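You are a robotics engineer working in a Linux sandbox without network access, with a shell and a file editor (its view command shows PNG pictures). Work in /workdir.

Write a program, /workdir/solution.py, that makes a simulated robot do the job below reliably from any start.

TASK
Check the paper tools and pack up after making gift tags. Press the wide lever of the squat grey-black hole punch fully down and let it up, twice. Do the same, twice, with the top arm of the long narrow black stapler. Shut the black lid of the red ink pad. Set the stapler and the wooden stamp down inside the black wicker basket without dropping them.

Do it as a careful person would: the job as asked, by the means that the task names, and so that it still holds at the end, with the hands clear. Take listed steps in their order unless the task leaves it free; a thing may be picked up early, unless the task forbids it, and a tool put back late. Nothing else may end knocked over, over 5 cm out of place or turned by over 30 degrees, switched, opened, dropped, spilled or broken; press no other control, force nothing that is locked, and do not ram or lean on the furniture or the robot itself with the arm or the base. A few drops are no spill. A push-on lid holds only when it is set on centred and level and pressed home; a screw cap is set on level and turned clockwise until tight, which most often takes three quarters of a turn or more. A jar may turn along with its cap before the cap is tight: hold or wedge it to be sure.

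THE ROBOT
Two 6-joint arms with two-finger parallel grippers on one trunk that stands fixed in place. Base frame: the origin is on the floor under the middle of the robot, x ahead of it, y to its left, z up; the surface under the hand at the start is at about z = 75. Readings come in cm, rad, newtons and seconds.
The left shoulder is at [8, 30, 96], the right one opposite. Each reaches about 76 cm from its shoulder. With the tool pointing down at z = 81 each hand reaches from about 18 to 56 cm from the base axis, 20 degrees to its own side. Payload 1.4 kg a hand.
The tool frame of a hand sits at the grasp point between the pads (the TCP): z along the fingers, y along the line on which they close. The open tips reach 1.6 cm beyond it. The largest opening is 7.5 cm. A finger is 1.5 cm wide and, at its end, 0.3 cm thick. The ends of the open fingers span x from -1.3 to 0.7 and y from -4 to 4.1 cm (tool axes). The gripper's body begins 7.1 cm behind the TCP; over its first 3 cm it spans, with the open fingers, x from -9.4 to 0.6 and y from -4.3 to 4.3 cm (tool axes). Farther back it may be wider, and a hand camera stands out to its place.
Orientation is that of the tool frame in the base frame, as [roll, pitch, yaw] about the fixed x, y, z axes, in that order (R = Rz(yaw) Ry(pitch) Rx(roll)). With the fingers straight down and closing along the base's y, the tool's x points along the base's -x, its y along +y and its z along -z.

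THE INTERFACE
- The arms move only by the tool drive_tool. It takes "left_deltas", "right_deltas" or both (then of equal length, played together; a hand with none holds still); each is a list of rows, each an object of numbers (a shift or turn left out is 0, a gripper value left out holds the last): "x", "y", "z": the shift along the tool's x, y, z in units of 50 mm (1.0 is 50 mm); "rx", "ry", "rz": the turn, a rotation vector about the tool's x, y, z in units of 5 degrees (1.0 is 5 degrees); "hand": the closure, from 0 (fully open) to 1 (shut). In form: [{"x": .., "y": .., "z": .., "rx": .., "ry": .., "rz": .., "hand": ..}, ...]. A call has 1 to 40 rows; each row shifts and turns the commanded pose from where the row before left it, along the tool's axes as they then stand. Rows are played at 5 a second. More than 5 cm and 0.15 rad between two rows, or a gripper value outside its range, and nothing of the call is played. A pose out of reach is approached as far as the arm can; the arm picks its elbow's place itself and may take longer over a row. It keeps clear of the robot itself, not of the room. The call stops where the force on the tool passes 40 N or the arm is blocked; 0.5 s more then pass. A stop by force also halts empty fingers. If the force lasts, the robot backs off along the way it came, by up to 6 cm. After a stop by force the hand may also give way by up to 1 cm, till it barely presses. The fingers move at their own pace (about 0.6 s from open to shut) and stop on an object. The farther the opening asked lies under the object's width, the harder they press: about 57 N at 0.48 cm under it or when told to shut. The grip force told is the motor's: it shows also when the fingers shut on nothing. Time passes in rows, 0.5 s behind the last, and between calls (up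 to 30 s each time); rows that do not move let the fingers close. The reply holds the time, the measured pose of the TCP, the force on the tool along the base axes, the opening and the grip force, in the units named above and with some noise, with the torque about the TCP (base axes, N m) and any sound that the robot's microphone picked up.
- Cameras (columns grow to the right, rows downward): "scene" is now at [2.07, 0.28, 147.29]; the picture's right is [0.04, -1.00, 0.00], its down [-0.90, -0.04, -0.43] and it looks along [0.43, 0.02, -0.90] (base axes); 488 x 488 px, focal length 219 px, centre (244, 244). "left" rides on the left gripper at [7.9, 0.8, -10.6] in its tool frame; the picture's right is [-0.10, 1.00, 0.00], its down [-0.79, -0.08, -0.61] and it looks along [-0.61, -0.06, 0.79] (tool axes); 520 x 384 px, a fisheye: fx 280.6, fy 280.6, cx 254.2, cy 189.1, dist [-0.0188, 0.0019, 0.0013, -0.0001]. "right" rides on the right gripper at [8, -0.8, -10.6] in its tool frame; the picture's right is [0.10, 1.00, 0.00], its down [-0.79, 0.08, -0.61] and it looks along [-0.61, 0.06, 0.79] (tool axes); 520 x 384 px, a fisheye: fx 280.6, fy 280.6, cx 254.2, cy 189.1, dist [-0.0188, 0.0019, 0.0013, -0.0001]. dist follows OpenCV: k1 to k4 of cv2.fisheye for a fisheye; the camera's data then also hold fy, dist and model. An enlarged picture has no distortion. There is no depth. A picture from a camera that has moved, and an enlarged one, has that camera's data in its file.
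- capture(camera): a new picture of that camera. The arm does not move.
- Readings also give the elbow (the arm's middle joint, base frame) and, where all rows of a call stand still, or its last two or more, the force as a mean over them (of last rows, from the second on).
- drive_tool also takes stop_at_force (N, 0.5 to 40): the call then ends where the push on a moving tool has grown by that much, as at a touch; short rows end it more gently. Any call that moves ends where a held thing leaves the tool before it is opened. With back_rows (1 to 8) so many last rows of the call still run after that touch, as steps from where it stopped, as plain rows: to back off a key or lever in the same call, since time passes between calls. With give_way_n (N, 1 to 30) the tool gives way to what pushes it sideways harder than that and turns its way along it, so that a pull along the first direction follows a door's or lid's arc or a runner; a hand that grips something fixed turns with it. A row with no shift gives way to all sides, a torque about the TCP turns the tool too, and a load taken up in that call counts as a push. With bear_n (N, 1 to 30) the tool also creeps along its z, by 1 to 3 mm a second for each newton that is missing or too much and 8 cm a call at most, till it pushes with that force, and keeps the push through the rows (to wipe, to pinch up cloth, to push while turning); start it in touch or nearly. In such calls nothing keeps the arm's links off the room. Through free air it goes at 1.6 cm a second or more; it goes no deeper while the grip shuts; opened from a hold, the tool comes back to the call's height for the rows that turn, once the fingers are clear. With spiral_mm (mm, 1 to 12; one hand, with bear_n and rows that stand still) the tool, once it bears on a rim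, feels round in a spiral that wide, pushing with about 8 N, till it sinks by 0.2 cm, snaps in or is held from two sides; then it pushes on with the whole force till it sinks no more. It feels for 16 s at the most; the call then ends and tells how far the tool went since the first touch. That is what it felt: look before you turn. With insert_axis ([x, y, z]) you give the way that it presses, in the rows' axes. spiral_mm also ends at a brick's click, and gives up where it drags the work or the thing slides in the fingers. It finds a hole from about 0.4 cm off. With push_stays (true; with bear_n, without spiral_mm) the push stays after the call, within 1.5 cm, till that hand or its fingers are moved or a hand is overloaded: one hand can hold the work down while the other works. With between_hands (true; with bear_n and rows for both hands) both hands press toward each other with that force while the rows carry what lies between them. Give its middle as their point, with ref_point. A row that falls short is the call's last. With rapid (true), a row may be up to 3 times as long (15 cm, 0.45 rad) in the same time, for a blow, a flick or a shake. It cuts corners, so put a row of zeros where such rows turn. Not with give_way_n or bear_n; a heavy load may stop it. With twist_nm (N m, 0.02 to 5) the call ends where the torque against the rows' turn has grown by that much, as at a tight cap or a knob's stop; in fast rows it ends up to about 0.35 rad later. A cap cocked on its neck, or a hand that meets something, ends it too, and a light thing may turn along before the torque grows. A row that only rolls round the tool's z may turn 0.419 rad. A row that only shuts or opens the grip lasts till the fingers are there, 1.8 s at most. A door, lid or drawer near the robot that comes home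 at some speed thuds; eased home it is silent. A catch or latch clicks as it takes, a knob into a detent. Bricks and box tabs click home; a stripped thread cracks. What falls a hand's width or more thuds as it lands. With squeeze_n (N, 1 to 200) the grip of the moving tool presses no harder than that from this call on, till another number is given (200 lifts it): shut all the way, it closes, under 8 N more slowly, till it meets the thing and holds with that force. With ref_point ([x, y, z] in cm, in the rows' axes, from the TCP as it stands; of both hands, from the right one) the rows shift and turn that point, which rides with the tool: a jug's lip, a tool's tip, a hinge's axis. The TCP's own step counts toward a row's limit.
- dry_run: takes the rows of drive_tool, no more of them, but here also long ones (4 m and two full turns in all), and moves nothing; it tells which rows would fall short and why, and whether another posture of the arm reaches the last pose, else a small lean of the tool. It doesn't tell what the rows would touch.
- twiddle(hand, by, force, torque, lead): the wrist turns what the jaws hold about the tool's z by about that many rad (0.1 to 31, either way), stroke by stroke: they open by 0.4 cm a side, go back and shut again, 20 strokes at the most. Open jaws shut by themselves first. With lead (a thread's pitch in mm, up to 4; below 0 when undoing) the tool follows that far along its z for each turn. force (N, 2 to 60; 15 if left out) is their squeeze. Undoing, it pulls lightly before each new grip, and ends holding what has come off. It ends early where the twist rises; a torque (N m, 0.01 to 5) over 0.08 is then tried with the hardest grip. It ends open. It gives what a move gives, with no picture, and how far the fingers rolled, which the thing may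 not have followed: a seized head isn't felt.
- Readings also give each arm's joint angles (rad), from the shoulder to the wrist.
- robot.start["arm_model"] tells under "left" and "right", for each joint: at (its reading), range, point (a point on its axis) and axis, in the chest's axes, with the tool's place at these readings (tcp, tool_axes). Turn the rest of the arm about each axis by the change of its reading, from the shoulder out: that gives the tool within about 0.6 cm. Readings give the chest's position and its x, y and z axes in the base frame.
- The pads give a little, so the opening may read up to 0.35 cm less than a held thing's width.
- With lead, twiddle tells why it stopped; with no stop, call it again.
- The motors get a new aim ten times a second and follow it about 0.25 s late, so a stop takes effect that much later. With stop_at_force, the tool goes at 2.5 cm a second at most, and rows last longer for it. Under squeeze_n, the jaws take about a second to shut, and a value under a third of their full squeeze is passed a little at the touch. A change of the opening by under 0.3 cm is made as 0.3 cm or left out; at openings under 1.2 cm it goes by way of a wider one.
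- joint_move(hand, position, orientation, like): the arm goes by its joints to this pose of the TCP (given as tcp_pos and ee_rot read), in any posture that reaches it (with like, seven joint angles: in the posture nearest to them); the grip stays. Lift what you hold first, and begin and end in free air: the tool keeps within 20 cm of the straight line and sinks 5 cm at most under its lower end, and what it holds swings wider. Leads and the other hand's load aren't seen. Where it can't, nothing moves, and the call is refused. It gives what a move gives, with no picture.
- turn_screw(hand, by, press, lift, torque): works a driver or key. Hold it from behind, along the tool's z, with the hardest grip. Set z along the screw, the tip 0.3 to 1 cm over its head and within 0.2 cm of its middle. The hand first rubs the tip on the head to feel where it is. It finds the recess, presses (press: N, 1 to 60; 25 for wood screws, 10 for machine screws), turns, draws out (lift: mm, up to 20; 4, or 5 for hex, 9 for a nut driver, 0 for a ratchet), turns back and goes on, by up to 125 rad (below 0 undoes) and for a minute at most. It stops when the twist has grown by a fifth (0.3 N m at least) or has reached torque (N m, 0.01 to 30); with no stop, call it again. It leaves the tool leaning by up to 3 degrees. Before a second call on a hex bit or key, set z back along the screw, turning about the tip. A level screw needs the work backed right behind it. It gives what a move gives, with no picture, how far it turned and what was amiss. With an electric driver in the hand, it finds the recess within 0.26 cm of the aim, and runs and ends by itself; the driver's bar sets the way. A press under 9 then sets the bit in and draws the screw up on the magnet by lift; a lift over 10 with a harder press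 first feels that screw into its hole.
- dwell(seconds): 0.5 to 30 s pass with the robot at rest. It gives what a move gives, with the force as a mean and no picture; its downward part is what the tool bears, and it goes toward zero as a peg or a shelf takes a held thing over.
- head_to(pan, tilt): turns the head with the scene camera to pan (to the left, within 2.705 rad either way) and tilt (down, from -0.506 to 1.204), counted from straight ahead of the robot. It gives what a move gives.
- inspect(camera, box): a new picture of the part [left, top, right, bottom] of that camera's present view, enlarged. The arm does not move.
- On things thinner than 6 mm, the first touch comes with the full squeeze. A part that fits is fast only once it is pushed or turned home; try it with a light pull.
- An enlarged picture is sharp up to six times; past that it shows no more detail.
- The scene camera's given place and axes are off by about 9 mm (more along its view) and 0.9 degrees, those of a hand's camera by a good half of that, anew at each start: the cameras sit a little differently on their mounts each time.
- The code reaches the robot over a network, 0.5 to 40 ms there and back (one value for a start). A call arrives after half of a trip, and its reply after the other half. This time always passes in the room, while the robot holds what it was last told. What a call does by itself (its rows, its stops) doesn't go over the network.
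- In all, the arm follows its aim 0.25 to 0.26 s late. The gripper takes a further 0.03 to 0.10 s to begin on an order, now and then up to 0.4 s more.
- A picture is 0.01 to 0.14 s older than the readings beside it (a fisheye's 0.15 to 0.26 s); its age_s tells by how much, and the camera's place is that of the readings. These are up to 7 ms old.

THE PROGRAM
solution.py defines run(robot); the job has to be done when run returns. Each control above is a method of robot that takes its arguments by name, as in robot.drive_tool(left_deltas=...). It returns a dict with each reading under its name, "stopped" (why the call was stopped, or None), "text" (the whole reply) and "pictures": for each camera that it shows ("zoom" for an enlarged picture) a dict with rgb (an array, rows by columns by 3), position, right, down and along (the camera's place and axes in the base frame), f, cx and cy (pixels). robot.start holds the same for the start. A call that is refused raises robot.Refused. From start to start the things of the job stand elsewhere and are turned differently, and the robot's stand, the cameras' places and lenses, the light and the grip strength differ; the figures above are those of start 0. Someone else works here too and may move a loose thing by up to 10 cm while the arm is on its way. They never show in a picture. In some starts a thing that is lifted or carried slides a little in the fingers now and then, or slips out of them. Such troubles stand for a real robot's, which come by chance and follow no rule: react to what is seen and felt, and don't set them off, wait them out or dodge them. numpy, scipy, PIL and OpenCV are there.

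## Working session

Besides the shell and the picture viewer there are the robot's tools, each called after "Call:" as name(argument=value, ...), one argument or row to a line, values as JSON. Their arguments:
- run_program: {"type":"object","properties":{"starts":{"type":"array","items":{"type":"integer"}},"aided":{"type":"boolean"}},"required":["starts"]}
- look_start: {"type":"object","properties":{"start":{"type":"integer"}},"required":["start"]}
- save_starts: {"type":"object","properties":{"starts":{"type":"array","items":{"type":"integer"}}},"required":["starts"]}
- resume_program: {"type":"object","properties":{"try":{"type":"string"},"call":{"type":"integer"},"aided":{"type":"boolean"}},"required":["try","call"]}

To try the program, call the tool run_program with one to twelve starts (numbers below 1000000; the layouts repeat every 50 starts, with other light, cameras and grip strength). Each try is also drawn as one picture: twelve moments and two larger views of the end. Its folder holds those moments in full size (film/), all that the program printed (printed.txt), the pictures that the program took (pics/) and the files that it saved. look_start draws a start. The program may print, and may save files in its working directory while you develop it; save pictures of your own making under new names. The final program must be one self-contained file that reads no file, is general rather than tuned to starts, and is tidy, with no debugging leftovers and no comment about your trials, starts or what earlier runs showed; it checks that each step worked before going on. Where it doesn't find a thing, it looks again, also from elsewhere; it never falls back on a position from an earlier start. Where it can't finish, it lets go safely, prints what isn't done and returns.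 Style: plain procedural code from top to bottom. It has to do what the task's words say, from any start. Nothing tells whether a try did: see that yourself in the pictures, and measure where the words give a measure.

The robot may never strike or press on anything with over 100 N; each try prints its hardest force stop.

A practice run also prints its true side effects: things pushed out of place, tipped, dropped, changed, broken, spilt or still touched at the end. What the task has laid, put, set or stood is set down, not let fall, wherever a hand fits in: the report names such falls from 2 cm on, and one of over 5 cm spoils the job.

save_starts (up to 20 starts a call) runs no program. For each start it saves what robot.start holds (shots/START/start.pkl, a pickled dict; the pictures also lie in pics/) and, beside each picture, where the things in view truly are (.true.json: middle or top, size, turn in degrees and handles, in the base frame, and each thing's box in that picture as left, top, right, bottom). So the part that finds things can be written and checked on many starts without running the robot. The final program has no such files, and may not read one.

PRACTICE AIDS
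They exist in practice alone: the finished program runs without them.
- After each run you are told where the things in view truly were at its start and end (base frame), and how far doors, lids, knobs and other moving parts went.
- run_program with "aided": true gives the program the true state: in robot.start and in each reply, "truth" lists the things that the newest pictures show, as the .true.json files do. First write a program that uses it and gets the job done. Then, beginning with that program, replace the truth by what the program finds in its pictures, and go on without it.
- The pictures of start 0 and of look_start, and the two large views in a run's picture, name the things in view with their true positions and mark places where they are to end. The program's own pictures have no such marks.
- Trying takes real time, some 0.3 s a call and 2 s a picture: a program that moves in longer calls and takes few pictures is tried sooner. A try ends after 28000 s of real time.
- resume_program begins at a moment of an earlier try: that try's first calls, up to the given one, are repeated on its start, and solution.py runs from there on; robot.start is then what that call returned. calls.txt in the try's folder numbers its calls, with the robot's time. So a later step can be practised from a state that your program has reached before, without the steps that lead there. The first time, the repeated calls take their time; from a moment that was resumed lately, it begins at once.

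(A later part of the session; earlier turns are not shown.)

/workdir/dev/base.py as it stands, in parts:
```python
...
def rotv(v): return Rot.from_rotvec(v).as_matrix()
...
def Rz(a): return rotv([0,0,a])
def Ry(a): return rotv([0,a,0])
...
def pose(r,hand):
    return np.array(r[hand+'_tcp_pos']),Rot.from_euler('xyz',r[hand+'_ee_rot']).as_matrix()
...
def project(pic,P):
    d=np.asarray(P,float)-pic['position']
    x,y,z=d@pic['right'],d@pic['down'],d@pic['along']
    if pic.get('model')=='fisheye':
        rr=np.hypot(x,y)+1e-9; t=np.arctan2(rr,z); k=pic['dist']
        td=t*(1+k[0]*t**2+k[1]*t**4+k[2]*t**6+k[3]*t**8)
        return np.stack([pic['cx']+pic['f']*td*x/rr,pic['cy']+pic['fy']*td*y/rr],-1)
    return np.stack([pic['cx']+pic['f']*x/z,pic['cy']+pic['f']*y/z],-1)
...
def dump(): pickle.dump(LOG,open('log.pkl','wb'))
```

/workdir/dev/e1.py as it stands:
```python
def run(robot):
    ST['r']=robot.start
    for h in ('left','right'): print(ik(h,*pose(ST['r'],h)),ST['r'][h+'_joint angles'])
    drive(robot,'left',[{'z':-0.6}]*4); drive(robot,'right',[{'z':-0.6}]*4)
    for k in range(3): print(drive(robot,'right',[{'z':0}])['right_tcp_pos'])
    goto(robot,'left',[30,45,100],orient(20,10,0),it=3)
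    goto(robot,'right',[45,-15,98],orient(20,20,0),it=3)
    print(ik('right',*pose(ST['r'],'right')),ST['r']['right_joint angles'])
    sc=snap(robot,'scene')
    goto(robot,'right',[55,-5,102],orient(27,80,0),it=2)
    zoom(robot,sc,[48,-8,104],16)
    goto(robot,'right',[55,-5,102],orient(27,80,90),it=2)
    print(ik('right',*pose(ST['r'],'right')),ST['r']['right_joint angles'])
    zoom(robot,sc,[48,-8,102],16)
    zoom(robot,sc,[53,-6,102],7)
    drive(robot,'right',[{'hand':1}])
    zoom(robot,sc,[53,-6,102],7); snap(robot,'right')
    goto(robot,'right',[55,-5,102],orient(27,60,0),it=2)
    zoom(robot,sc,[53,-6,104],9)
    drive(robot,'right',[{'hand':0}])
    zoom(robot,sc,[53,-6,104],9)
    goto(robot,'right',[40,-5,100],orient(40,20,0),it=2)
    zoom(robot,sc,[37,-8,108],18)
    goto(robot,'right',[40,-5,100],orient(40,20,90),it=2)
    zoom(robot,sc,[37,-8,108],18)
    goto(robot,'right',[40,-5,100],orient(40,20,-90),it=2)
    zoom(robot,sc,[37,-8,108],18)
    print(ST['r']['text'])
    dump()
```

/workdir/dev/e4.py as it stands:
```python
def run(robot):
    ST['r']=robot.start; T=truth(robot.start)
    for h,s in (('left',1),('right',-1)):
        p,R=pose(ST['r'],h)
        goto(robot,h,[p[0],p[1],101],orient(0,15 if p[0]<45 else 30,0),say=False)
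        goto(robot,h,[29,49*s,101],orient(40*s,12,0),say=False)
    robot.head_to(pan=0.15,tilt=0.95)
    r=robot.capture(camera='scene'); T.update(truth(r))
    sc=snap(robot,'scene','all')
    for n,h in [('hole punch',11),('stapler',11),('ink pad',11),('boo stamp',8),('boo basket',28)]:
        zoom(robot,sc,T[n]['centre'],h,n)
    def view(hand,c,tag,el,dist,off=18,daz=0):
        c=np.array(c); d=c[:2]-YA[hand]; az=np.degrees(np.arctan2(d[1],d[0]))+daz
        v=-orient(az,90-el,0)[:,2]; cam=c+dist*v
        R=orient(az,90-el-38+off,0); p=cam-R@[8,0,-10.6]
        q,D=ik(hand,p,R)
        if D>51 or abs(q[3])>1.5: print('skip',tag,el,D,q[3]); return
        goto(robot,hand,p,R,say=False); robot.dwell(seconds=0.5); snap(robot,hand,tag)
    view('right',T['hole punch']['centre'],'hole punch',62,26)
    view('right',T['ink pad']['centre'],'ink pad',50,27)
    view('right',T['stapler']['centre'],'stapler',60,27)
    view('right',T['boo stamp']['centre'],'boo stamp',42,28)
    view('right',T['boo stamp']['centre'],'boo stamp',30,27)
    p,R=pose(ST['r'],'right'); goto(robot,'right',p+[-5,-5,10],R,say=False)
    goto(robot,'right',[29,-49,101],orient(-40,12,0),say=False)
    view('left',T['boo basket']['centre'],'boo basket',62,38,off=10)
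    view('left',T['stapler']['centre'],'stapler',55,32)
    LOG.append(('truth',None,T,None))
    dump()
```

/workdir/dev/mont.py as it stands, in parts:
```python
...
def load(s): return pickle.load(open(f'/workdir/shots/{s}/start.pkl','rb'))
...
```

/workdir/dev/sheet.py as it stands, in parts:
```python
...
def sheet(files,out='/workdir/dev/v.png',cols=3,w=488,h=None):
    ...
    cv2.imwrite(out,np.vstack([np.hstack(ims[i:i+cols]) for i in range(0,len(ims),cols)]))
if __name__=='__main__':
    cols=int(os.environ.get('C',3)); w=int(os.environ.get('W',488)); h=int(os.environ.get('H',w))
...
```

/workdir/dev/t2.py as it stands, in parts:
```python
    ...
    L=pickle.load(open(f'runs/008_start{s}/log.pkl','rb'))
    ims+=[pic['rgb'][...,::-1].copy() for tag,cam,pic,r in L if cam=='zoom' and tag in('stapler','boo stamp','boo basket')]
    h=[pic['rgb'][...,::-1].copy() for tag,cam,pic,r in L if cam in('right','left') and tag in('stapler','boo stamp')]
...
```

View /workdir/dev/v.png

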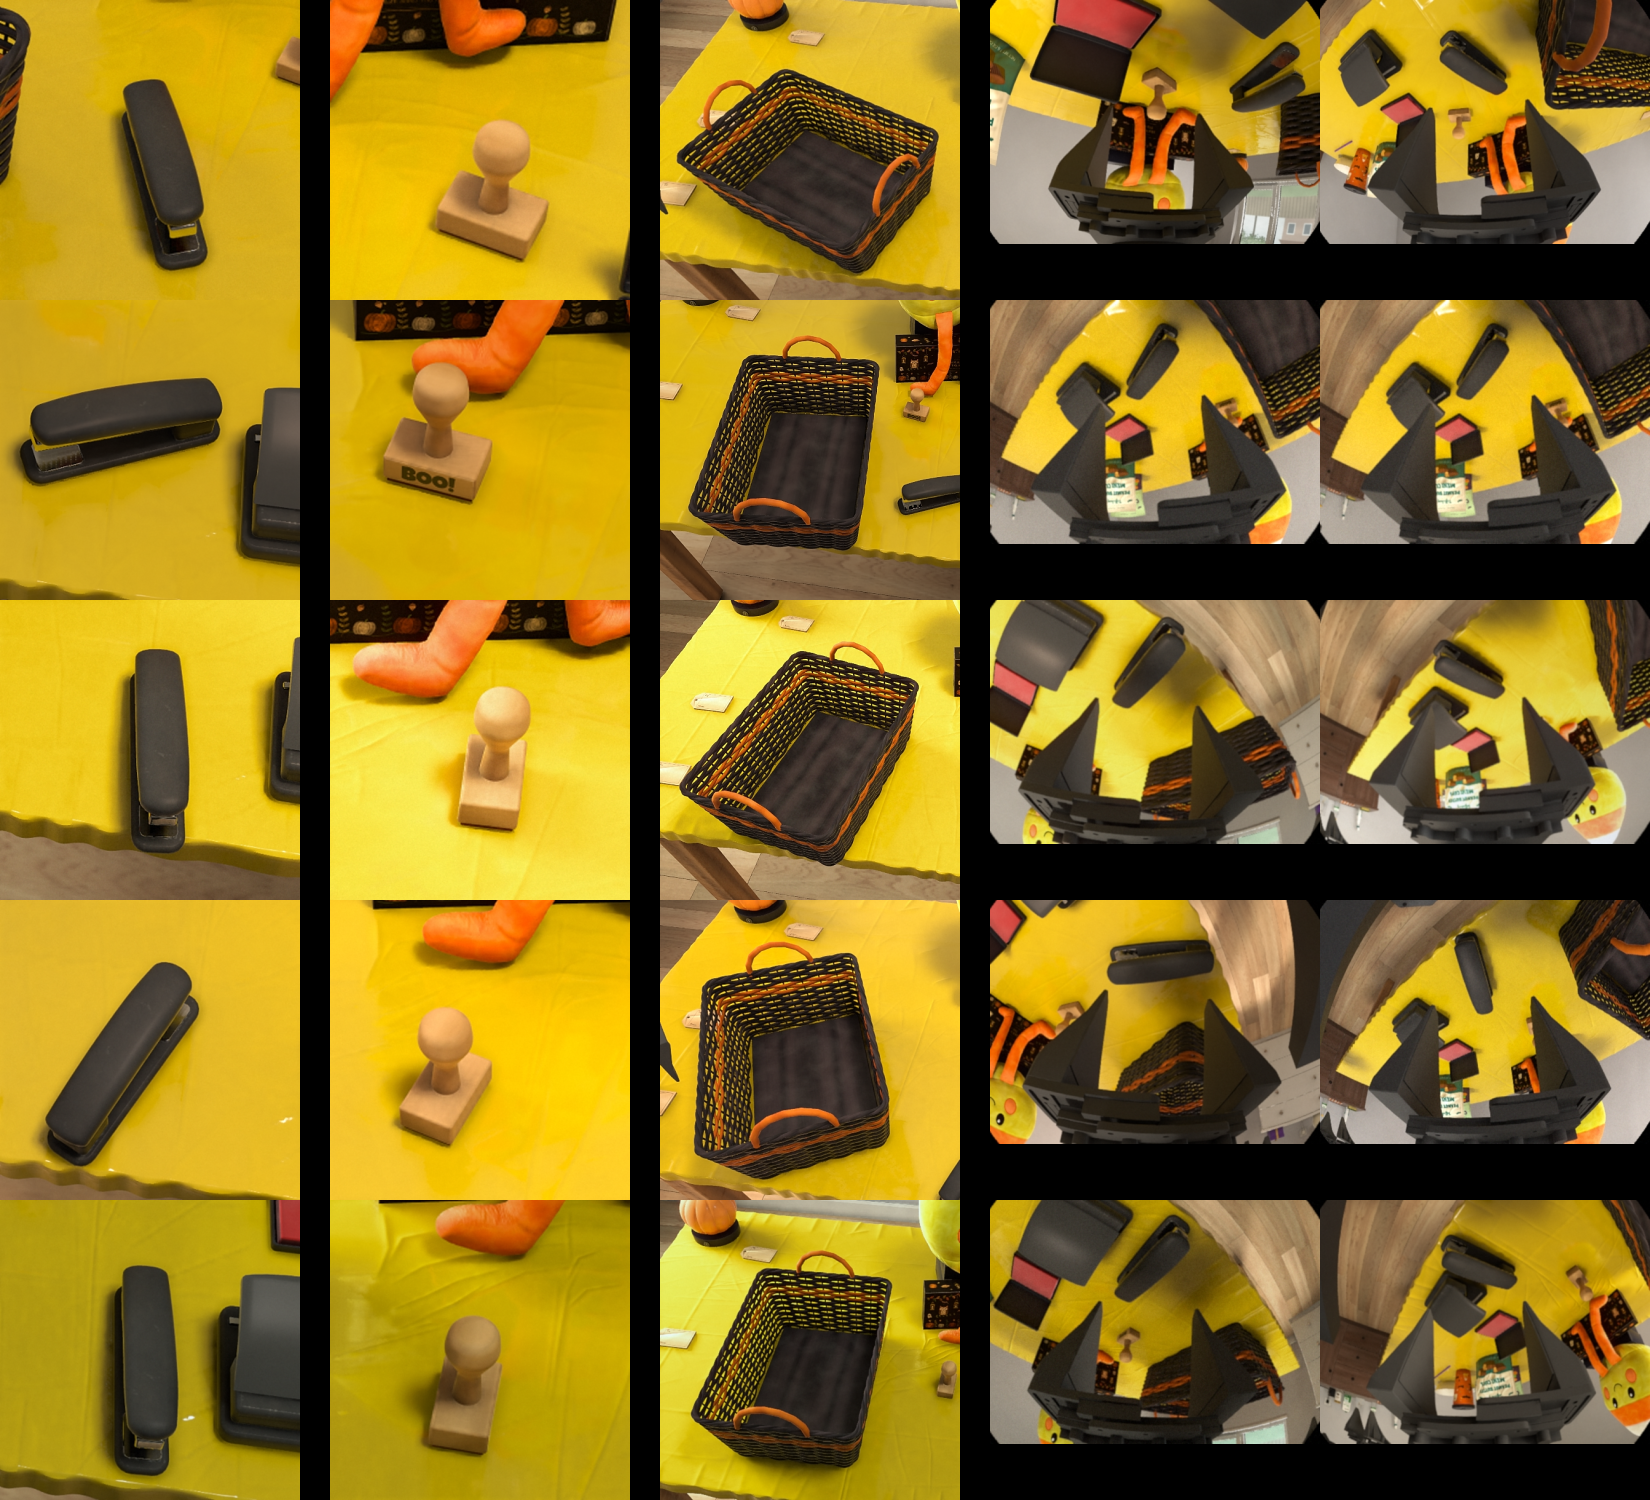

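```bash
cd /workdir; cat > dev/t3.py <<'EOF'
import sys; sys.path.insert(0,'/workdir/dev')
from base import *; from sheet import sheet
def feats(rgb):
    im=cv2.GaussianBlur(rgb.astype(np.float32),(0,0),0.8)
    R,G,B=im[...,0],im[...,1],im[...,2]
    hue=np.degrees(np.arctan2(1.732*(G-B),2*R-G-B)); mx=im.max(2); sat=(mx-im.min(2))/(mx+8)
    return hue,sat,mx
ims=[]
for s in [4,6,17,23]:
    L=pickle.load(open(f'runs/008_start{s}/log.pkl','rb'))
    for tag,cam,pic,r in L:
        if (cam=='zoom' and tag=='boo stamp') or (cam=='right' and tag in('ink pad',)):
            hue,sat,mx=feats(pic['rgb'])
            y=(hue>40)&(hue<70)&(sat>.5)
            print(s,tag,cam,np.percentile(hue[y],[2,50,98]).round(0),np.percentile(sat[y],[2,50,98]).round(2),np.percentile(mx[y],[2,50,98]).round(0))
            ims+=[pic['rgb'][...,::-1].copy(),cv2.applyColorMap(np.clip((hue-10)*255/55,0,255).astype(np.uint8),cv2.COLORMAP_TURBO),cv2.applyColorMap(np.clip(sat*255,0,255).astype(np.uint8),cv2.COLORMAP_TURBO)]
sheet(ims,cols=6,w=270,h=230)
for s in range(30):
    d=pickle.load(open(f'shots/{s}/start.pkl','rb')); o=''
    for c in ('scene','right'):
        hue,sat,mx=feats(d['pictures'][c]['rgb']); y=(hue>38)&(hue<75)&(sat>.45)
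        o+=f"{np.percentile(hue[y],[5,50,95]).round(0)} {np.percentile(sat[y],[5,50]).round(2)} {np.percentile(mx[y],[50]).round(0)} | "
    if s%2: print(s,o)
EOF
python3 dev/t3.py
```

```text
4 boo stamp zoom [45. 49. 50.] [0.81 0.96 0.97] [ 98. 218. 228.]
4 ink pad right [41. 49. 53.] [0.54 0.85 0.97] [ 59. 251. 255.]
6 boo stamp zoom [44. 53. 56.] [0.63 0.72 0.96] [135. 248. 251.]
6 ink pad right [41. 53. 58.] [0.51 0.67 0.94] [ 62. 248. 253.]
17 boo stamp zoom [48. 52. 54.] [0.8  0.95 0.96] [121. 182. 223.]
17 ink pad right [42. 49. 53.] [0.52 0.89 0.96] [ 36. 175. 216.]
23 boo stamp zoom [46. 48. 50.] [0.8  0.93 0.97] [153. 233. 247.]
23 ink pad right [41. 47. 52.] [0.59 0.87 0.97] [ 63. 234. 252.]
1 [42. 48. 50.] [0.59 0.8 ] [225.] | [41. 48. 50.] [0.56 0.81] [212.] | 
3 [41. 48. 50.] [0.59 0.79] [188.] | [40. 49. 50.] [0.51 0.84] [205.] | 
5 [40. 47. 49.] [0.59 0.83] [203.] | [43. 49. 50.] [0.57 0.85] [197.] | 
7 [42. 49. 51.] [0.56 0.78] [202.] | [42. 49. 51.] [0.52 0.79] [201.] | 
9 [41. 49. 51.] [0.59 0.84] [212.] | [40. 47. 51.] [0.66 0.87] [244.] | 
11 [42. 50. 54.] [0.59 0.75] [253.] | [40. 48. 50.] [0.66 0.76] [229.] | 
13 [41. 49. 51.] [0.55 0.79] [179.] | [43. 50. 51.] [0.52 0.83] [208.] | 
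15 [40. 47. 49.] [0.61 0.85] [209.] | [42. 49. 50.] [0.56 0.89] [171.] | 
17 [44. 52. 56.] [0.56 0.85] [179.] | [42. 49. 50.] [0.54 0.87] [187.] | 
19 [41. 49. 52.] [0.59 0.81] [215.] | [44. 50. 52.] [0.53 0.79] [200.] | 
21 [42. 51. 55.] [0.55 0.72] [243.] | [41. 51. 55.] [0.56 0.68] [235.] | 
23 [41. 48. 50.] [0.59 0.81] [221.] | [40. 46. 48.] [0.61 0.84] [213.] | 
25 [40. 53. 60.] [0.62 0.82] [253.] | [44. 51. 55.] [0.55 0.85] [246.] | 
27 [41. 48. 50.] [0.6  0.82] [203.] | [43. 49. 50.] [0.56 0.85] [213.] | 
29 [41. 48. 51.] [0.61 0.84] [246.] | [41. 48. 51.] [0.59 0.83] [248.] | 
```

View /workdir/dev/v.png

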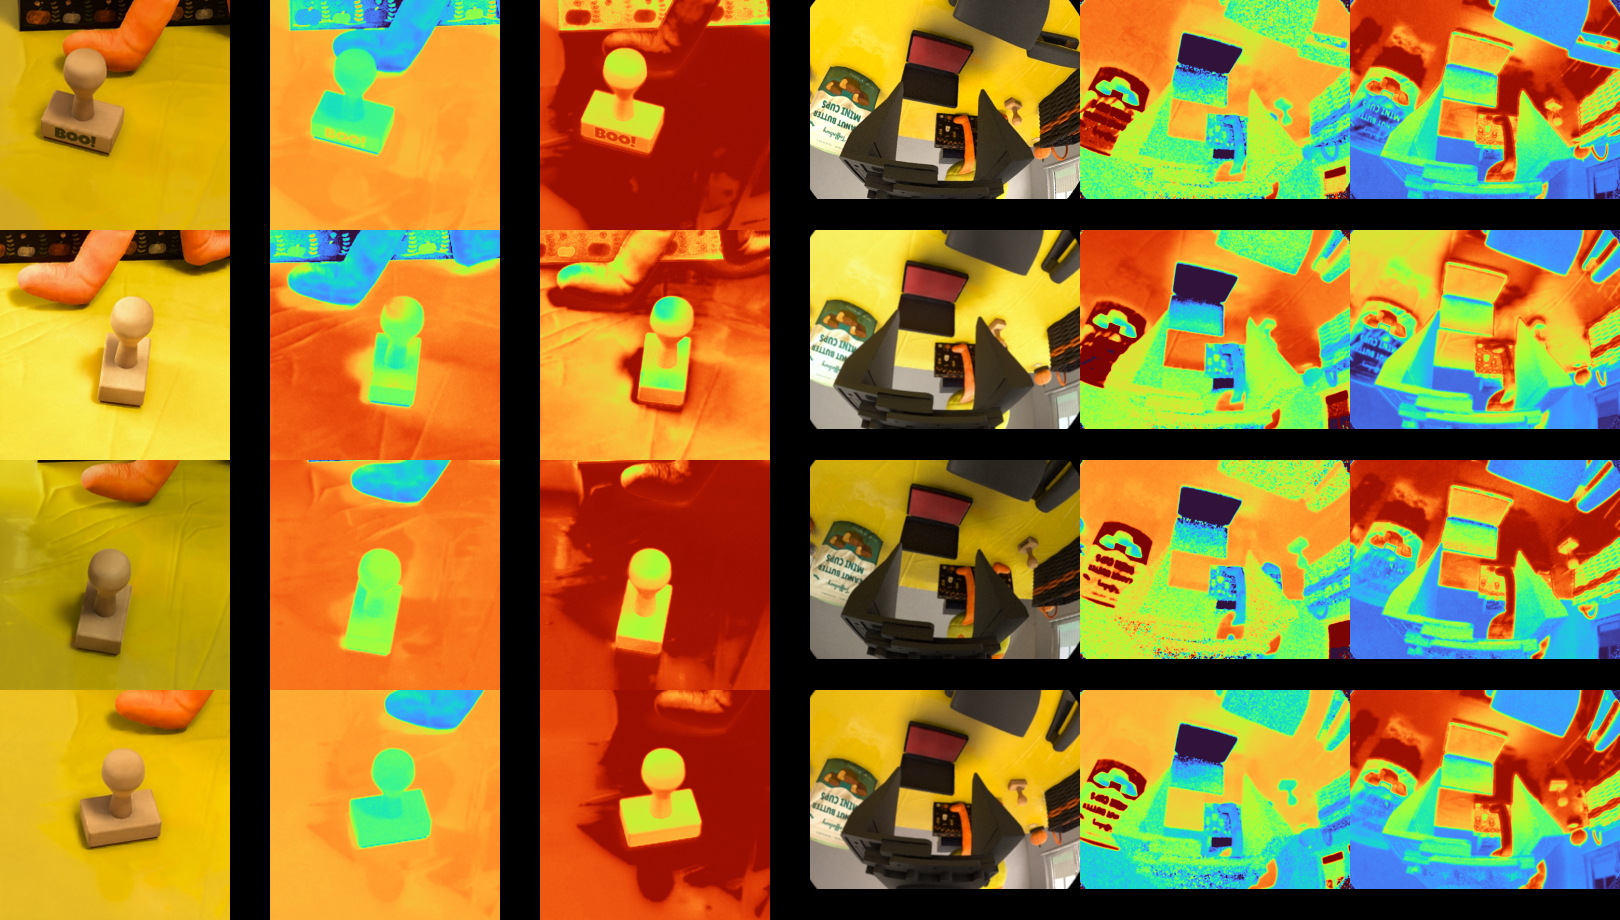

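```bash
cd /workdir; cat > dev/shapefit.py <<'EOF'
import sys; sys.path.insert(0,'/workdir/dev')
from base import *; from sheet import sheet
from scipy.ndimage import map_coordinates
def ramp(v,a,b): return np.clip((v-a)/(b-a),0,1)
def classes(rgb):
    im=cv2.GaussianBlur(rgb.astype(np.float32),(0,0),0.7)
    R,G,B=im[...,0],im[...,1],im[...,2]
    hue=np.degrees(np.arctan2(1.732*(G-B),2*R-G-B)); top=im.max(2); chroma=top-im.min(2); sat=chroma/(top+8)
    y=(hue>40)&(hue<70)&(sat>.5)&(top>90)
    hue=hue-(np.median(hue[y]) if y.sum()>500 else 49)
    yel=np.minimum(R,G)-B
    near=cv2.dilate(yel,np.ones((5,5),np.uint8))
    cloth=np.minimum.reduce([ramp(yel/(near+1e-3),.3,.7),ramp(sat,.38,.5),ramp(hue,-12,-6),ramp(hue,26,18),ramp(yel,18,38)])
    wood=np.minimum.reduce([ramp(hue,-6,-12),ramp(hue,-28,-23),ramp(chroma,28,45)])
    return dict(cloth=cloth,wood=wood,solid=np.clip(1-cloth-wood,0,1))
def slab(x0,x1,w,z,r):
    a=np.radians([0,30,60,90]); P=[]
    for cx,sx in((x1-r,1),(x0+r,-1)):
        for sy in(1,-1): P+=[[cx+sx*r*np.cos(t),sy*(w-r+r*np.sin(t)),z] for t in a]
    return np.array(P)
def ring(r,z,n=16):
    a=np.arange(n)*2*np.pi/n; return np.c_[r*np.cos(a),r*np.sin(a),np.full(n,z)]
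def stapler(q):
    hb,hi=q[0],q[1]
    base=np.vstack([slab(-7.5,7.5,1.9,0.15,q[2]),slab(-7.5,7.5,1.9,hb*.7,q[2]),slab(-7.3,7.3,1.7,hb,q[2])])
    post=np.vstack([slab(3.8,6.6,1.3,z,.2) for z in(.5,3.2)])
    xs=[q[3],q[3]+.6,-4.5,0,4,q[4]-.5,q[4]]; P=[]
    for x,(w,lo,top) in zip(xs,q[5:26].reshape(7,3)):
        for s in(1,-1): P+=[[x,s*w,lo],[x,s*w,lo+(top-lo)*.55],[x,s*w*.75,lo+(top-lo)*.9],[x,s*w*.35,top]]
    return [base,post,np.array(P)]
Q={}
Q['stapler']=np.array([.9,0,1,-7.3,7.2, 1.,4.3,5.2, 1.5,4.1,5.5, 1.8,3.9,5.6, 1.8,3.4,5.3, 1.7,2.9,4.7, 1.5,2.6,4.1, 1.1,2.7,3.7])
def punch(q):
    base=np.vstack([slab(-5.25,5.25,5.75,.15,q[1]),slab(-5.25,5.25,5.75,q[0]*.75,q[1]),slab(-5,5,5.5,q[0],q[1])])
    post=np.vstack([slab(q[2],q[3],q[4],z,.4) for z in(1,3.6)])
    S=q[5:21].reshape(4,4); parts=[]
    sec=lambda x,w,top,t:[[x,s*k*w,z] for s in(1,-1) for k,z in((1,top-t),(1,top-.35),(.8,top-.05),(.3,top))]
    return [base,post]+[np.array(sec(*S[i])+sec(*S[i+1])) for i in range(3)]
Q['hole punch']=np.array([1.3,1.1,-4.5,-.5,5., -3.7,5.1,4.3,.9, -.5,5.1,5.9,.9, 2.8,5.1,7.1,.9, 5.7,5.1,7.6,.7])
def pad(q,ang=100):
    base=np.vstack([slab(-3.55,3.55,5.5,z,.4) for z in(.05,q[0])]+[slab(-3.1,3.1,5.05,1.4,.1)])
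    lid=np.vstack([slab(q[1],q[2],q[3],z,.4) for z in(q[4],q[5])])
    return [base,lid@Ry(np.radians(ang)).T+[3.6,0,1.]]
Q['ink pad']=np.array([1.,-7.15,-.05,5.5,0,.8])
def stamp(q):
    block=np.vstack([slab(-2.6,2.6,1.6,z,.15) for z in(q[0],q[1])])
    neck=np.vstack([ring(q[2],q[1]),ring(q[3],4.2)])
    ball=np.vstack([ring(q[4]*np.cos(t),q[5]+(7.2-q[5])*np.sin(t),20) for t in np.radians([0,20,40,60,80])]+[ring(q[6],q[5]-.6,20),ring(q[3],q[7],20)])
    return [block,neck,ball]
Q['boo stamp']=np.array([.2,2.1,.8,.65,1.5,5.8,1.35,4.1])
def basket(q):
    return [np.vstack([slab(-q[0],q[0],q[1],.2,q[2]),slab(-q[6],q[6],q[7],q[3]-1.2,q[4]),slab(-q[6],q[6],q[7],q[3]-.4,q[4]),slab(-q[6]+.5,q[6]-.5,q[7]-.5,q[3],q[4])])]
Q['boo basket']=np.array([15,10,2,13.5,2.5,0,18.3,13.5])
MODEL={'stapler':stapler,'hole punch':punch,'ink pad':pad,'boo stamp':stamp,'boo basket':basket}
YAW0={'hole punch':-90,'ink pad':90}
def contour(parts,eye,step):
    c=np.vstack(parts).mean(0)-eye; c/=np.linalg.norm(c); a=np.cross(c,[.01,1,.02]); a/=np.linalg.norm(a); b=np.cross(c,a)
    flat=lambda P:np.c_[(P-eye)@a,(P-eye)@b]/((P-eye)@c)[:,None]
    hulls=[]; 
    for P in parts:
        u=flat(P); hulls.append((cv2.convexHull((u*1000).astype(np.float32),returnPoints=False)[:,0],u))
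    out=[]; off=np.cumsum([0]+[len(P) for P in parts]); D=np.linalg.norm(parts[0][0]-eye)
    for k,(h,u) in enumerate(hulls):
        P=parts[k]; nx=np.roll(h,-1); L=np.linalg.norm(u[nx]-u[h],axis=1)*D; cum=np.r_[0,np.cumsum(L)]
        s=np.arange(step/2,cum[-1],step); e=np.searchsorted(cum,s,'right')-1; t=(s-cum[e])/L[e]
        i,j=h[e],nx[e]; X=P[i]*(1-t[:,None])+P[j]*t[:,None]; d=u[j]-u[i]; n=np.c_[d[:,1],-d[:,0]]; n/=np.linalg.norm(n,axis=1)[:,None]
        keep=np.ones(len(X),bool); uu=flat(X)+n*.25/D
        for m,(h2,u2) in enumerate(hulls):
            if m!=k:
                A=u2[h2]; E=np.roll(A,-1,0)-A
                keep&=~((E[None,:,0]*(uu[:,None,1]-A[None,:,1])-E[None,:,1]*(uu[:,None,0]-A[None,:,0]))>=0).all(1)
        out.append(np.c_[i+off[k],j+off[k],t,n[:,:1]*a+n[:,1:]*b][keep])
    return np.vstack(out)
def edges(own,u,n,reach):
    s=np.arange(-reach-3,reach+3.01,.5); P=u[:,None]+s[None,:,None]*n[:,None]
    v=map_coordinates(own,[P[...,1],P[...,0]],order=1,cval=np.nan)
    k=np.r_[np.linspace(.3,1,6),0,-np.linspace(1,.3,6)]; k/=k[:6].sum()
    g=np.nan_to_num(np.lib.stride_tricks.sliding_window_view(v,13,1)@k); s=s[6:-6]
    b=np.argmax(g*(1-.3*np.abs(s)/reach),1); bi=np.clip(b,1,len(s)-2); r=np.arange(len(u))
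    l,m,h=g[r,bi-1],g[r,bi],g[r,bi+1]
    return s[bi]+.5*np.clip((h-l)/(2*np.maximum(2*m-l-h,1e-3)),-1,1),(m>.5)&(b==bi)
def moved(pic,e,about):
    R=rotv(e[3:]); p=dict(pic); p['position']=about+R@(pic['position']-about)+e[:3]
    for k in('right','down','along'): p[k]=R@pic[k]
    return p
def placed(n,q,t):
    R=Rz(np.radians(t['yaw']+YAW0.get(n,0))); return [P@R.T+[t['centre'][0],t['centre'][1],75] for P in MODEL[n](q)]
def coarse(view,n,pic):
    P=placed(n,Q[n],view['T'][n]); C=contour(P,pic['position'],.5); V=np.vstack(P); X=V[C[:,0].astype(int)]*(1-C[:,2:3])+V[C[:,1].astype(int)]*C[:,2:3]
    own=view['own'][n]; ui=project(pic,X-.3*C[:,3:]); uo=project(pic,X+.3*C[:,3:]); sc=pic['f']/np.linalg.norm(X[0]-pic['position'])
    g=np.arange(-4,4.01,.2)*sc; G=np.stack(np.meshgrid(g,g),-1).reshape(-1,1,2)
    f=lambda u:map_coordinates(own,[(u+G)[...,1],(u+G)[...,0]],order=0,cval=0)
    return G[np.argmax((f(ui)*(1-f(uo))).mean(1)),0]
if __name__=='__main__':
    views=[]; cams=[]
    for run,s in [('008',s) for s in(1,3,4,6,8,12,17,23)]+[('006',0)]:
        L=pickle.load(open(f'/workdir/runs/{run}_start{s}/log.pkl','rb'))
        if s==0:
            import json; T={t['name']:t for t in json.load(open('/workdir/shots/0/pics/000_scene.true.json'))['things']}
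        else: T=L[-1][2]; cams.append(dict(s=s,cam='scene',e=np.zeros(6),sig=np.r_[.6,.6,.9,[.01]*3])); sc=len(cams)-1
        for tag,cam,pic,r in L:
            if cam in(None,'scene') or(s==0 and tag!='obj'): continue
            c=classes(pic['rgb']); own={n:c['solid'] for n in Q}; own['boo stamp']=c['wood']
            own['boo basket']=cv2.morphologyEx(c['solid'],cv2.MORPH_CLOSE,np.ones((9,9),np.uint8))
            v=dict(pic=pic,T=T,own=own,s=s,tag=tag,cam=cam)
            if cam=='zoom': v.update(ci=sc,about=pic['position'],names=[tag])
            else:
                cams.append(dict(s=s,cam=cam,e=np.zeros(6),sig=np.r_[.5,.5,.5,[.05]*3],R=pose(r,cam)[1],j=r[cam+'_joint angles'])); v.update(ci=len(cams)-1,about=pose(r,cam)[0],names=list(Q))
                m=np.zeros(c['solid'].shape,np.float32); m[:140]=1; m[:260,:70]=1; m[:260,450:]=1; m[:200,:110]=1; m[:200,400:]=1
                v['own']={n:np.where(m>0,o,np.nan) for n,o in own.items()}
            views.append(v)
    names=list(Q); qo=dict(zip(names,np.cumsum([0]+[len(Q[n]) for n in names]))); NQ=sum(len(q) for q in Q.values()); N=NQ+6*len(cams); Q0={n:q.copy() for n,q in Q.items()}
    for it in range(16):
        H=np.zeros((N,N)); g=np.zeros(N); tot=[]
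        for v in views:
            cam=cams[v['ci']]; pic=moved(v['pic'],cam['e'],v['about']); v['draw']=[]
            for n in v['names']:
                P=placed(n,Q[n],v['T'][n]); V=np.vstack(P); dist=np.linalg.norm(V.mean(0)-pic['position'])
                if (V.mean(0)-pic['position'])@pic['along']<.5*dist or (v['cam']!='zoom' and dist>45): continue
                C=contour(P,pic['position'],.9 if 'basket' in n else .3); i,j,t=C[:,0].astype(int),C[:,1].astype(int),C[:,2:3]
                pts=lambda V:V[i]*(1-t)+V[j]*t
                X=pts(V); u=project(pic,X); nn=project(pic,X+.05*C[:,3:])-u; nn/=np.linalg.norm(nn,axis=1)[:,None]; sc=pic['f']/dist
                reach=max(3,sc*[2,2,1.5,1.5,1,1,.7,.7,.5][min(it,8)]); d,ok=edges(v['own'][n],u,nn,reach)
                if it==0 and v['cam']=='zoom': d=nn@coarse(v,n,pic); ok[:]=True; reach*=5
                v['draw'].append((u,u+d[:,None]*nn,ok))
                if ok.sum()<10: continue
                J=np.zeros((len(u),N))
                for k in range(6):
                    e=cam['e'].copy(); e[k]+=1e-4; J[:,NQ+6*v['ci']+k]=((project(moved(v['pic'],e,v['about']),X)-u)*nn).sum(1)/1e-4
                if it>=4:
                    for k in range(len(Q[n])):
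                        q=Q[n].copy(); q[k]+=1e-3; J[:,qo[n]+k]=((project(pic,pts(np.vstack(placed(n,q,v['T'][n]))))-u)*nn).sum(1)/1e-3
                w=ok/(1+(d/(.25*reach))**2)**2/(.2*sc)**2; tot+=list(np.abs(d[ok])/sc)
                H+=J.T@(J*w[:,None]); g+=J.T@(w*d)
        for k,c in enumerate(cams):
            ix=NQ+6*k+np.arange(6); H[ix,ix]+=1/c['sig']**2; g[ix]-=c['e']/c['sig']**2
        for n in names:
            ix=qo[n]+np.arange(len(Q[n])); H[ix,ix]+=1/.3**2; g[ix]-=(Q[n]-Q0[n])/.3**2
        dx=np.linalg.solve(H,g)*(1.3 if it>6 else 1)
        for k,c in enumerate(cams): c['e']=c['e']+dx[NQ+6*k:NQ+6*k+6]
        for n in names: Q[n]=Q[n]+dx[qo[n]:qo[n]+len(Q[n])]
    print(np.median(tot))
    for n in names: print(n,Q[n].round(2).tolist())
    for c in cams:
        if c['cam']=='scene': print(c['s'],'scene',c['e'][:3].round(1),np.degrees(c['e'][3:]).round(1))
        else: print('   ',c['cam'][0],c['e'][:3].round(1),'tool',(c['R'].T@c['e'][:3]).round(1),np.degrees(c['R'].T@c['e'][3:]).round(1))
    ims=[]
    for v in views:
        im=cv2.resize(v['pic']['rgb'][...,::-1],None,fx=2,fy=2)
        for u,e,ok in v['draw']:
            for a,o in zip(u,ok): cv2.circle(im,(int(2*a[0]+1),int(2*a[1]+1)),2,(0,255,0) if o else (255,0,255),-1)
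        ims.append((v['s'],v['tag'],v['cam'],im))
    pickle.dump((Q,ims),open('/workdir/dev/shapefit.pkl','wb'))
    sheet([im for s,t,c,im in ims if (s==1 and c=='zoom') or (s==4 and t=='stapler' and c=='zoom')]+[im for s,t,c,im in ims if s==0][1:4],w=520,h=480)
EOF
time python3 dev/shapefit.py
```

```text
0.038224613605501806
stapler [0.6, 0.0, 1.21, -6.77, 7.2, 0.79, 4.3, 5.3, 1.47, 4.38, 5.81, 1.66, 4.3, 5.88, 1.76, 3.8, 5.6, 1.67, 3.35, 4.86, 1.56, 2.9, 4.15, 1.06, 2.74, 3.69]
hole punch [1.26, 1.03, -4.49, -0.51, 4.97, -3.03, 5.25, 4.28, 0.89, -0.57, 5.27, 5.93, 0.6, 2.85, 5.33, 6.98, 0.95, 4.54, 5.28, 7.22, 0.74]
ink pad [0.46, -6.9, 0.16, 5.44, 0.11, 0.82]
boo stamp [0.13, 1.61, 0.61, 0.64, 1.42, 6.22, 1.42, 4.05]
boo basket [16.4, 11.34, 2.08, 14.16, 2.36, 0.0, 18.4, 13.42]
1 scene [0.4 0.1 0.2] [ 0.9 -0.4 -0.2]
    r [-0.4 -0.9  0.1] tool [ 0.7 -0.7 -0.2] [ 4.1  6.3 -2.9]
    r [-0.8 -0.2 -0.4] tool [0.9 0.1 0.1] [-4.4  3.6  0.9]
    r [-0.2 -0.2 -0.5] tool [ 0.5 -0.1  0.2] [-2.2  3.2  1.8]
    l [ 0.1  0.2 -0.4] tool [0.1 0.2 0.4] [-0.7 -0.4 -2.4]
3 scene [ 0.2 -0.6 -0.2] [-0.1  0.2 -0.1]
    r [-0.6 -0.6  0.9] tool [ 0.4 -0.6 -1. ] [-1.5 -1.1  1.5]
    r [-0.9 -0.1  1. ] tool [ 0.5 -0.1 -1.2] [-0.4 -0.9  1. ]
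    r [-0.5 -0.2  1.2] tool [ 0.3 -0.1 -1.2] [ 0.7 -0.6  1. ]
    r [-1.  -0.2  1.1] tool [ 0.4 -0.  -1.5] [-0.  -0.5  0.8]
    r [-1.1 -0.1  0.6] tool [ 0.5  0.1 -1.1] [ 0.8 -1.1  0.9]
4 scene [-0.2 -0.8 -0.1] [-0.8  0.7 -0.7]
    r [ 0.1 -0.  -0.8] tool [-0.  -0.1  0.8] [ 0.5 -0.  -0. ]
    r [ 0.2  0.2 -0.9] tool [0.1 0.1 0.9] [-0.  -0.3 -0.5]
    l [ 0.5 -0.6 -0.7] tool [-0.5 -0.2  0.8] [-1.5  0.6 -0.5]
6 scene [-0.4 -0.2 -0.4] [0.3 0.1 0.4]
    r [-0.1  0.6 -0.5] tool [-0.1  0.6  0.6] [ 0.  -0.1  2.8]
    r [ 0.4  0.7 -0.6] tool [-0.3  0.6  0.8] [-0.2  0.6  1.3]
    r [-0.   0.4 -0.6] tool [-0.2  0.4  0.6] [-2.3 -0.3  0.7]
    r [0.  0.5 0.1] tool [-0.3  0.5  0.1] [-1.6  0.4  0.2]
    l [ 0.2  0.4 -0.2] tool [0.2 0.4 0.1] [-4.5  1.8 -1.6]
8 scene [ 0.3 -0.4 -1. ] [-0.8 -0.7 -0.5]
    r [ 1.2  0.4 -0.7] tool [-1.1 -0.4  0.8] [ 1.3 -0.2  0.2]
    r [ 1.3  0.1 -0.5] tool [-1.  -0.3  0.9] [ 0.4 -0.5 -0. ]
    r [ 0.6  0.5 -0.9] tool [-0.6 -0.2  1. ] [ 2.  -1.9  0.6]
    r [ 0.5  0.3 -0.3] tool [-0.4 -0.1  0.5] [ 1.4 -1.6  0.1]
    r [0.4 0.1 0.1] tool [-0.4 -0.2  0.2] [ 1.2 -0.9  0.1]
    l [ 0.3  0.7 -0.4] tool [0.2 0.7 0.4] [-2.5  2.  -1.1]
12 scene [ 0.6  0.5 -0.1] [0.  0.6 0.2]
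    r [-0.4 -0.1  0.4] tool [ 0.3  0.1 -0.4] [ 0.1 -0.2 -4.2]
    r [-0.4 -0.1 -0. ] tool [ 0.4  0.1 -0.1] [-0.7 -0.5 -2.8]
    r [-0.2 -0.   0. ] tool [ 0.1  0.1 -0.1] [ 0.2 -0.2 -4.4]
    l [0.2 0.1 0.7] tool [-0.3  0.2 -0.7] [-1.7  0.3 -1.5]
17 scene [ 0.3 -0.5 -0.1] [ 0.  -0.6 -0.2]
    r [ 0.1  0.3 -0.5] tool [-0.1  0.3  0.5] [-0.3 -2.8 -2.5]
    r [-0.1  0.4 -0.1] tool [0.1 0.4 0.1] [ 0.2 -3.6 -3. ]
    r [-0.3  0.7 -0.4] tool [-0.1  0.8  0.5] [ 0.6 -3.8 -2.9]
    r [-0.5  0.8  0.2] tool [-0.   1.  -0.2] [ 0.4 -3.1 -2.6]
    r [-0.4  0.7  0.3] tool [-0.1  0.8 -0.2] [-0.1 -3.5 -2.9]
    l [ 0.6  0.1 -0.4] tool [-0.2  0.5  0.5] [-0.6 -0.9  2.3]
23 scene [ 0.5  0.1 -0.8] [-0.6  0.4  0.8]
    r [-0.1  0.3  0.2] tool [-0.   0.3 -0.2] [-1.6  1.4  1.2]
    r [-0.2  0.2  0. ] tool [ 0.1  0.3 -0.1] [-2.4  0.8  0.7]
    r [-0.1 -0.1 -0. ] tool [ 0.2 -0.  -0. ] [-1.8  1.1  0.8]
    r [-0.5  0.  -0. ] tool [ 0.3  0.3 -0.2] [-1.2  1.8  0.6]
    l [-0.1 -0.3  0.3] tool [-0.2 -0.3 -0.2] [ 1.1 -2.7  0.4]
    r [-0.4 -0.  -0.6] tool [0.6 0.2 0.2] [ 0.9  0.5 -1.8]
    r [-0.5 -1.3 -0.6] tool [ 1.4 -0.5 -0.5] [-3.8 -3.1  2.6]
    r [-0.1 -1.4 -1.2] tool [ 1.7 -0.7  0. ] [-2.4 -4.7 -0.6]
    r [ 0.3 -0.3  0.1] tool [-0.3 -0.4  0. ] [-0.7  3.   0.4]
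    r [ 0.3 -0.2 -0.3] tool [-0.1 -0.3  0.4] [-0.9  2.  -1.3]
    r [-0.6  0.4  0. ] tool [ 0.4  0.5 -0.2] [ 1.3  1.  -0.1]
real	0m21.213s
user	0m37.205s
sys	0m1.142s
```

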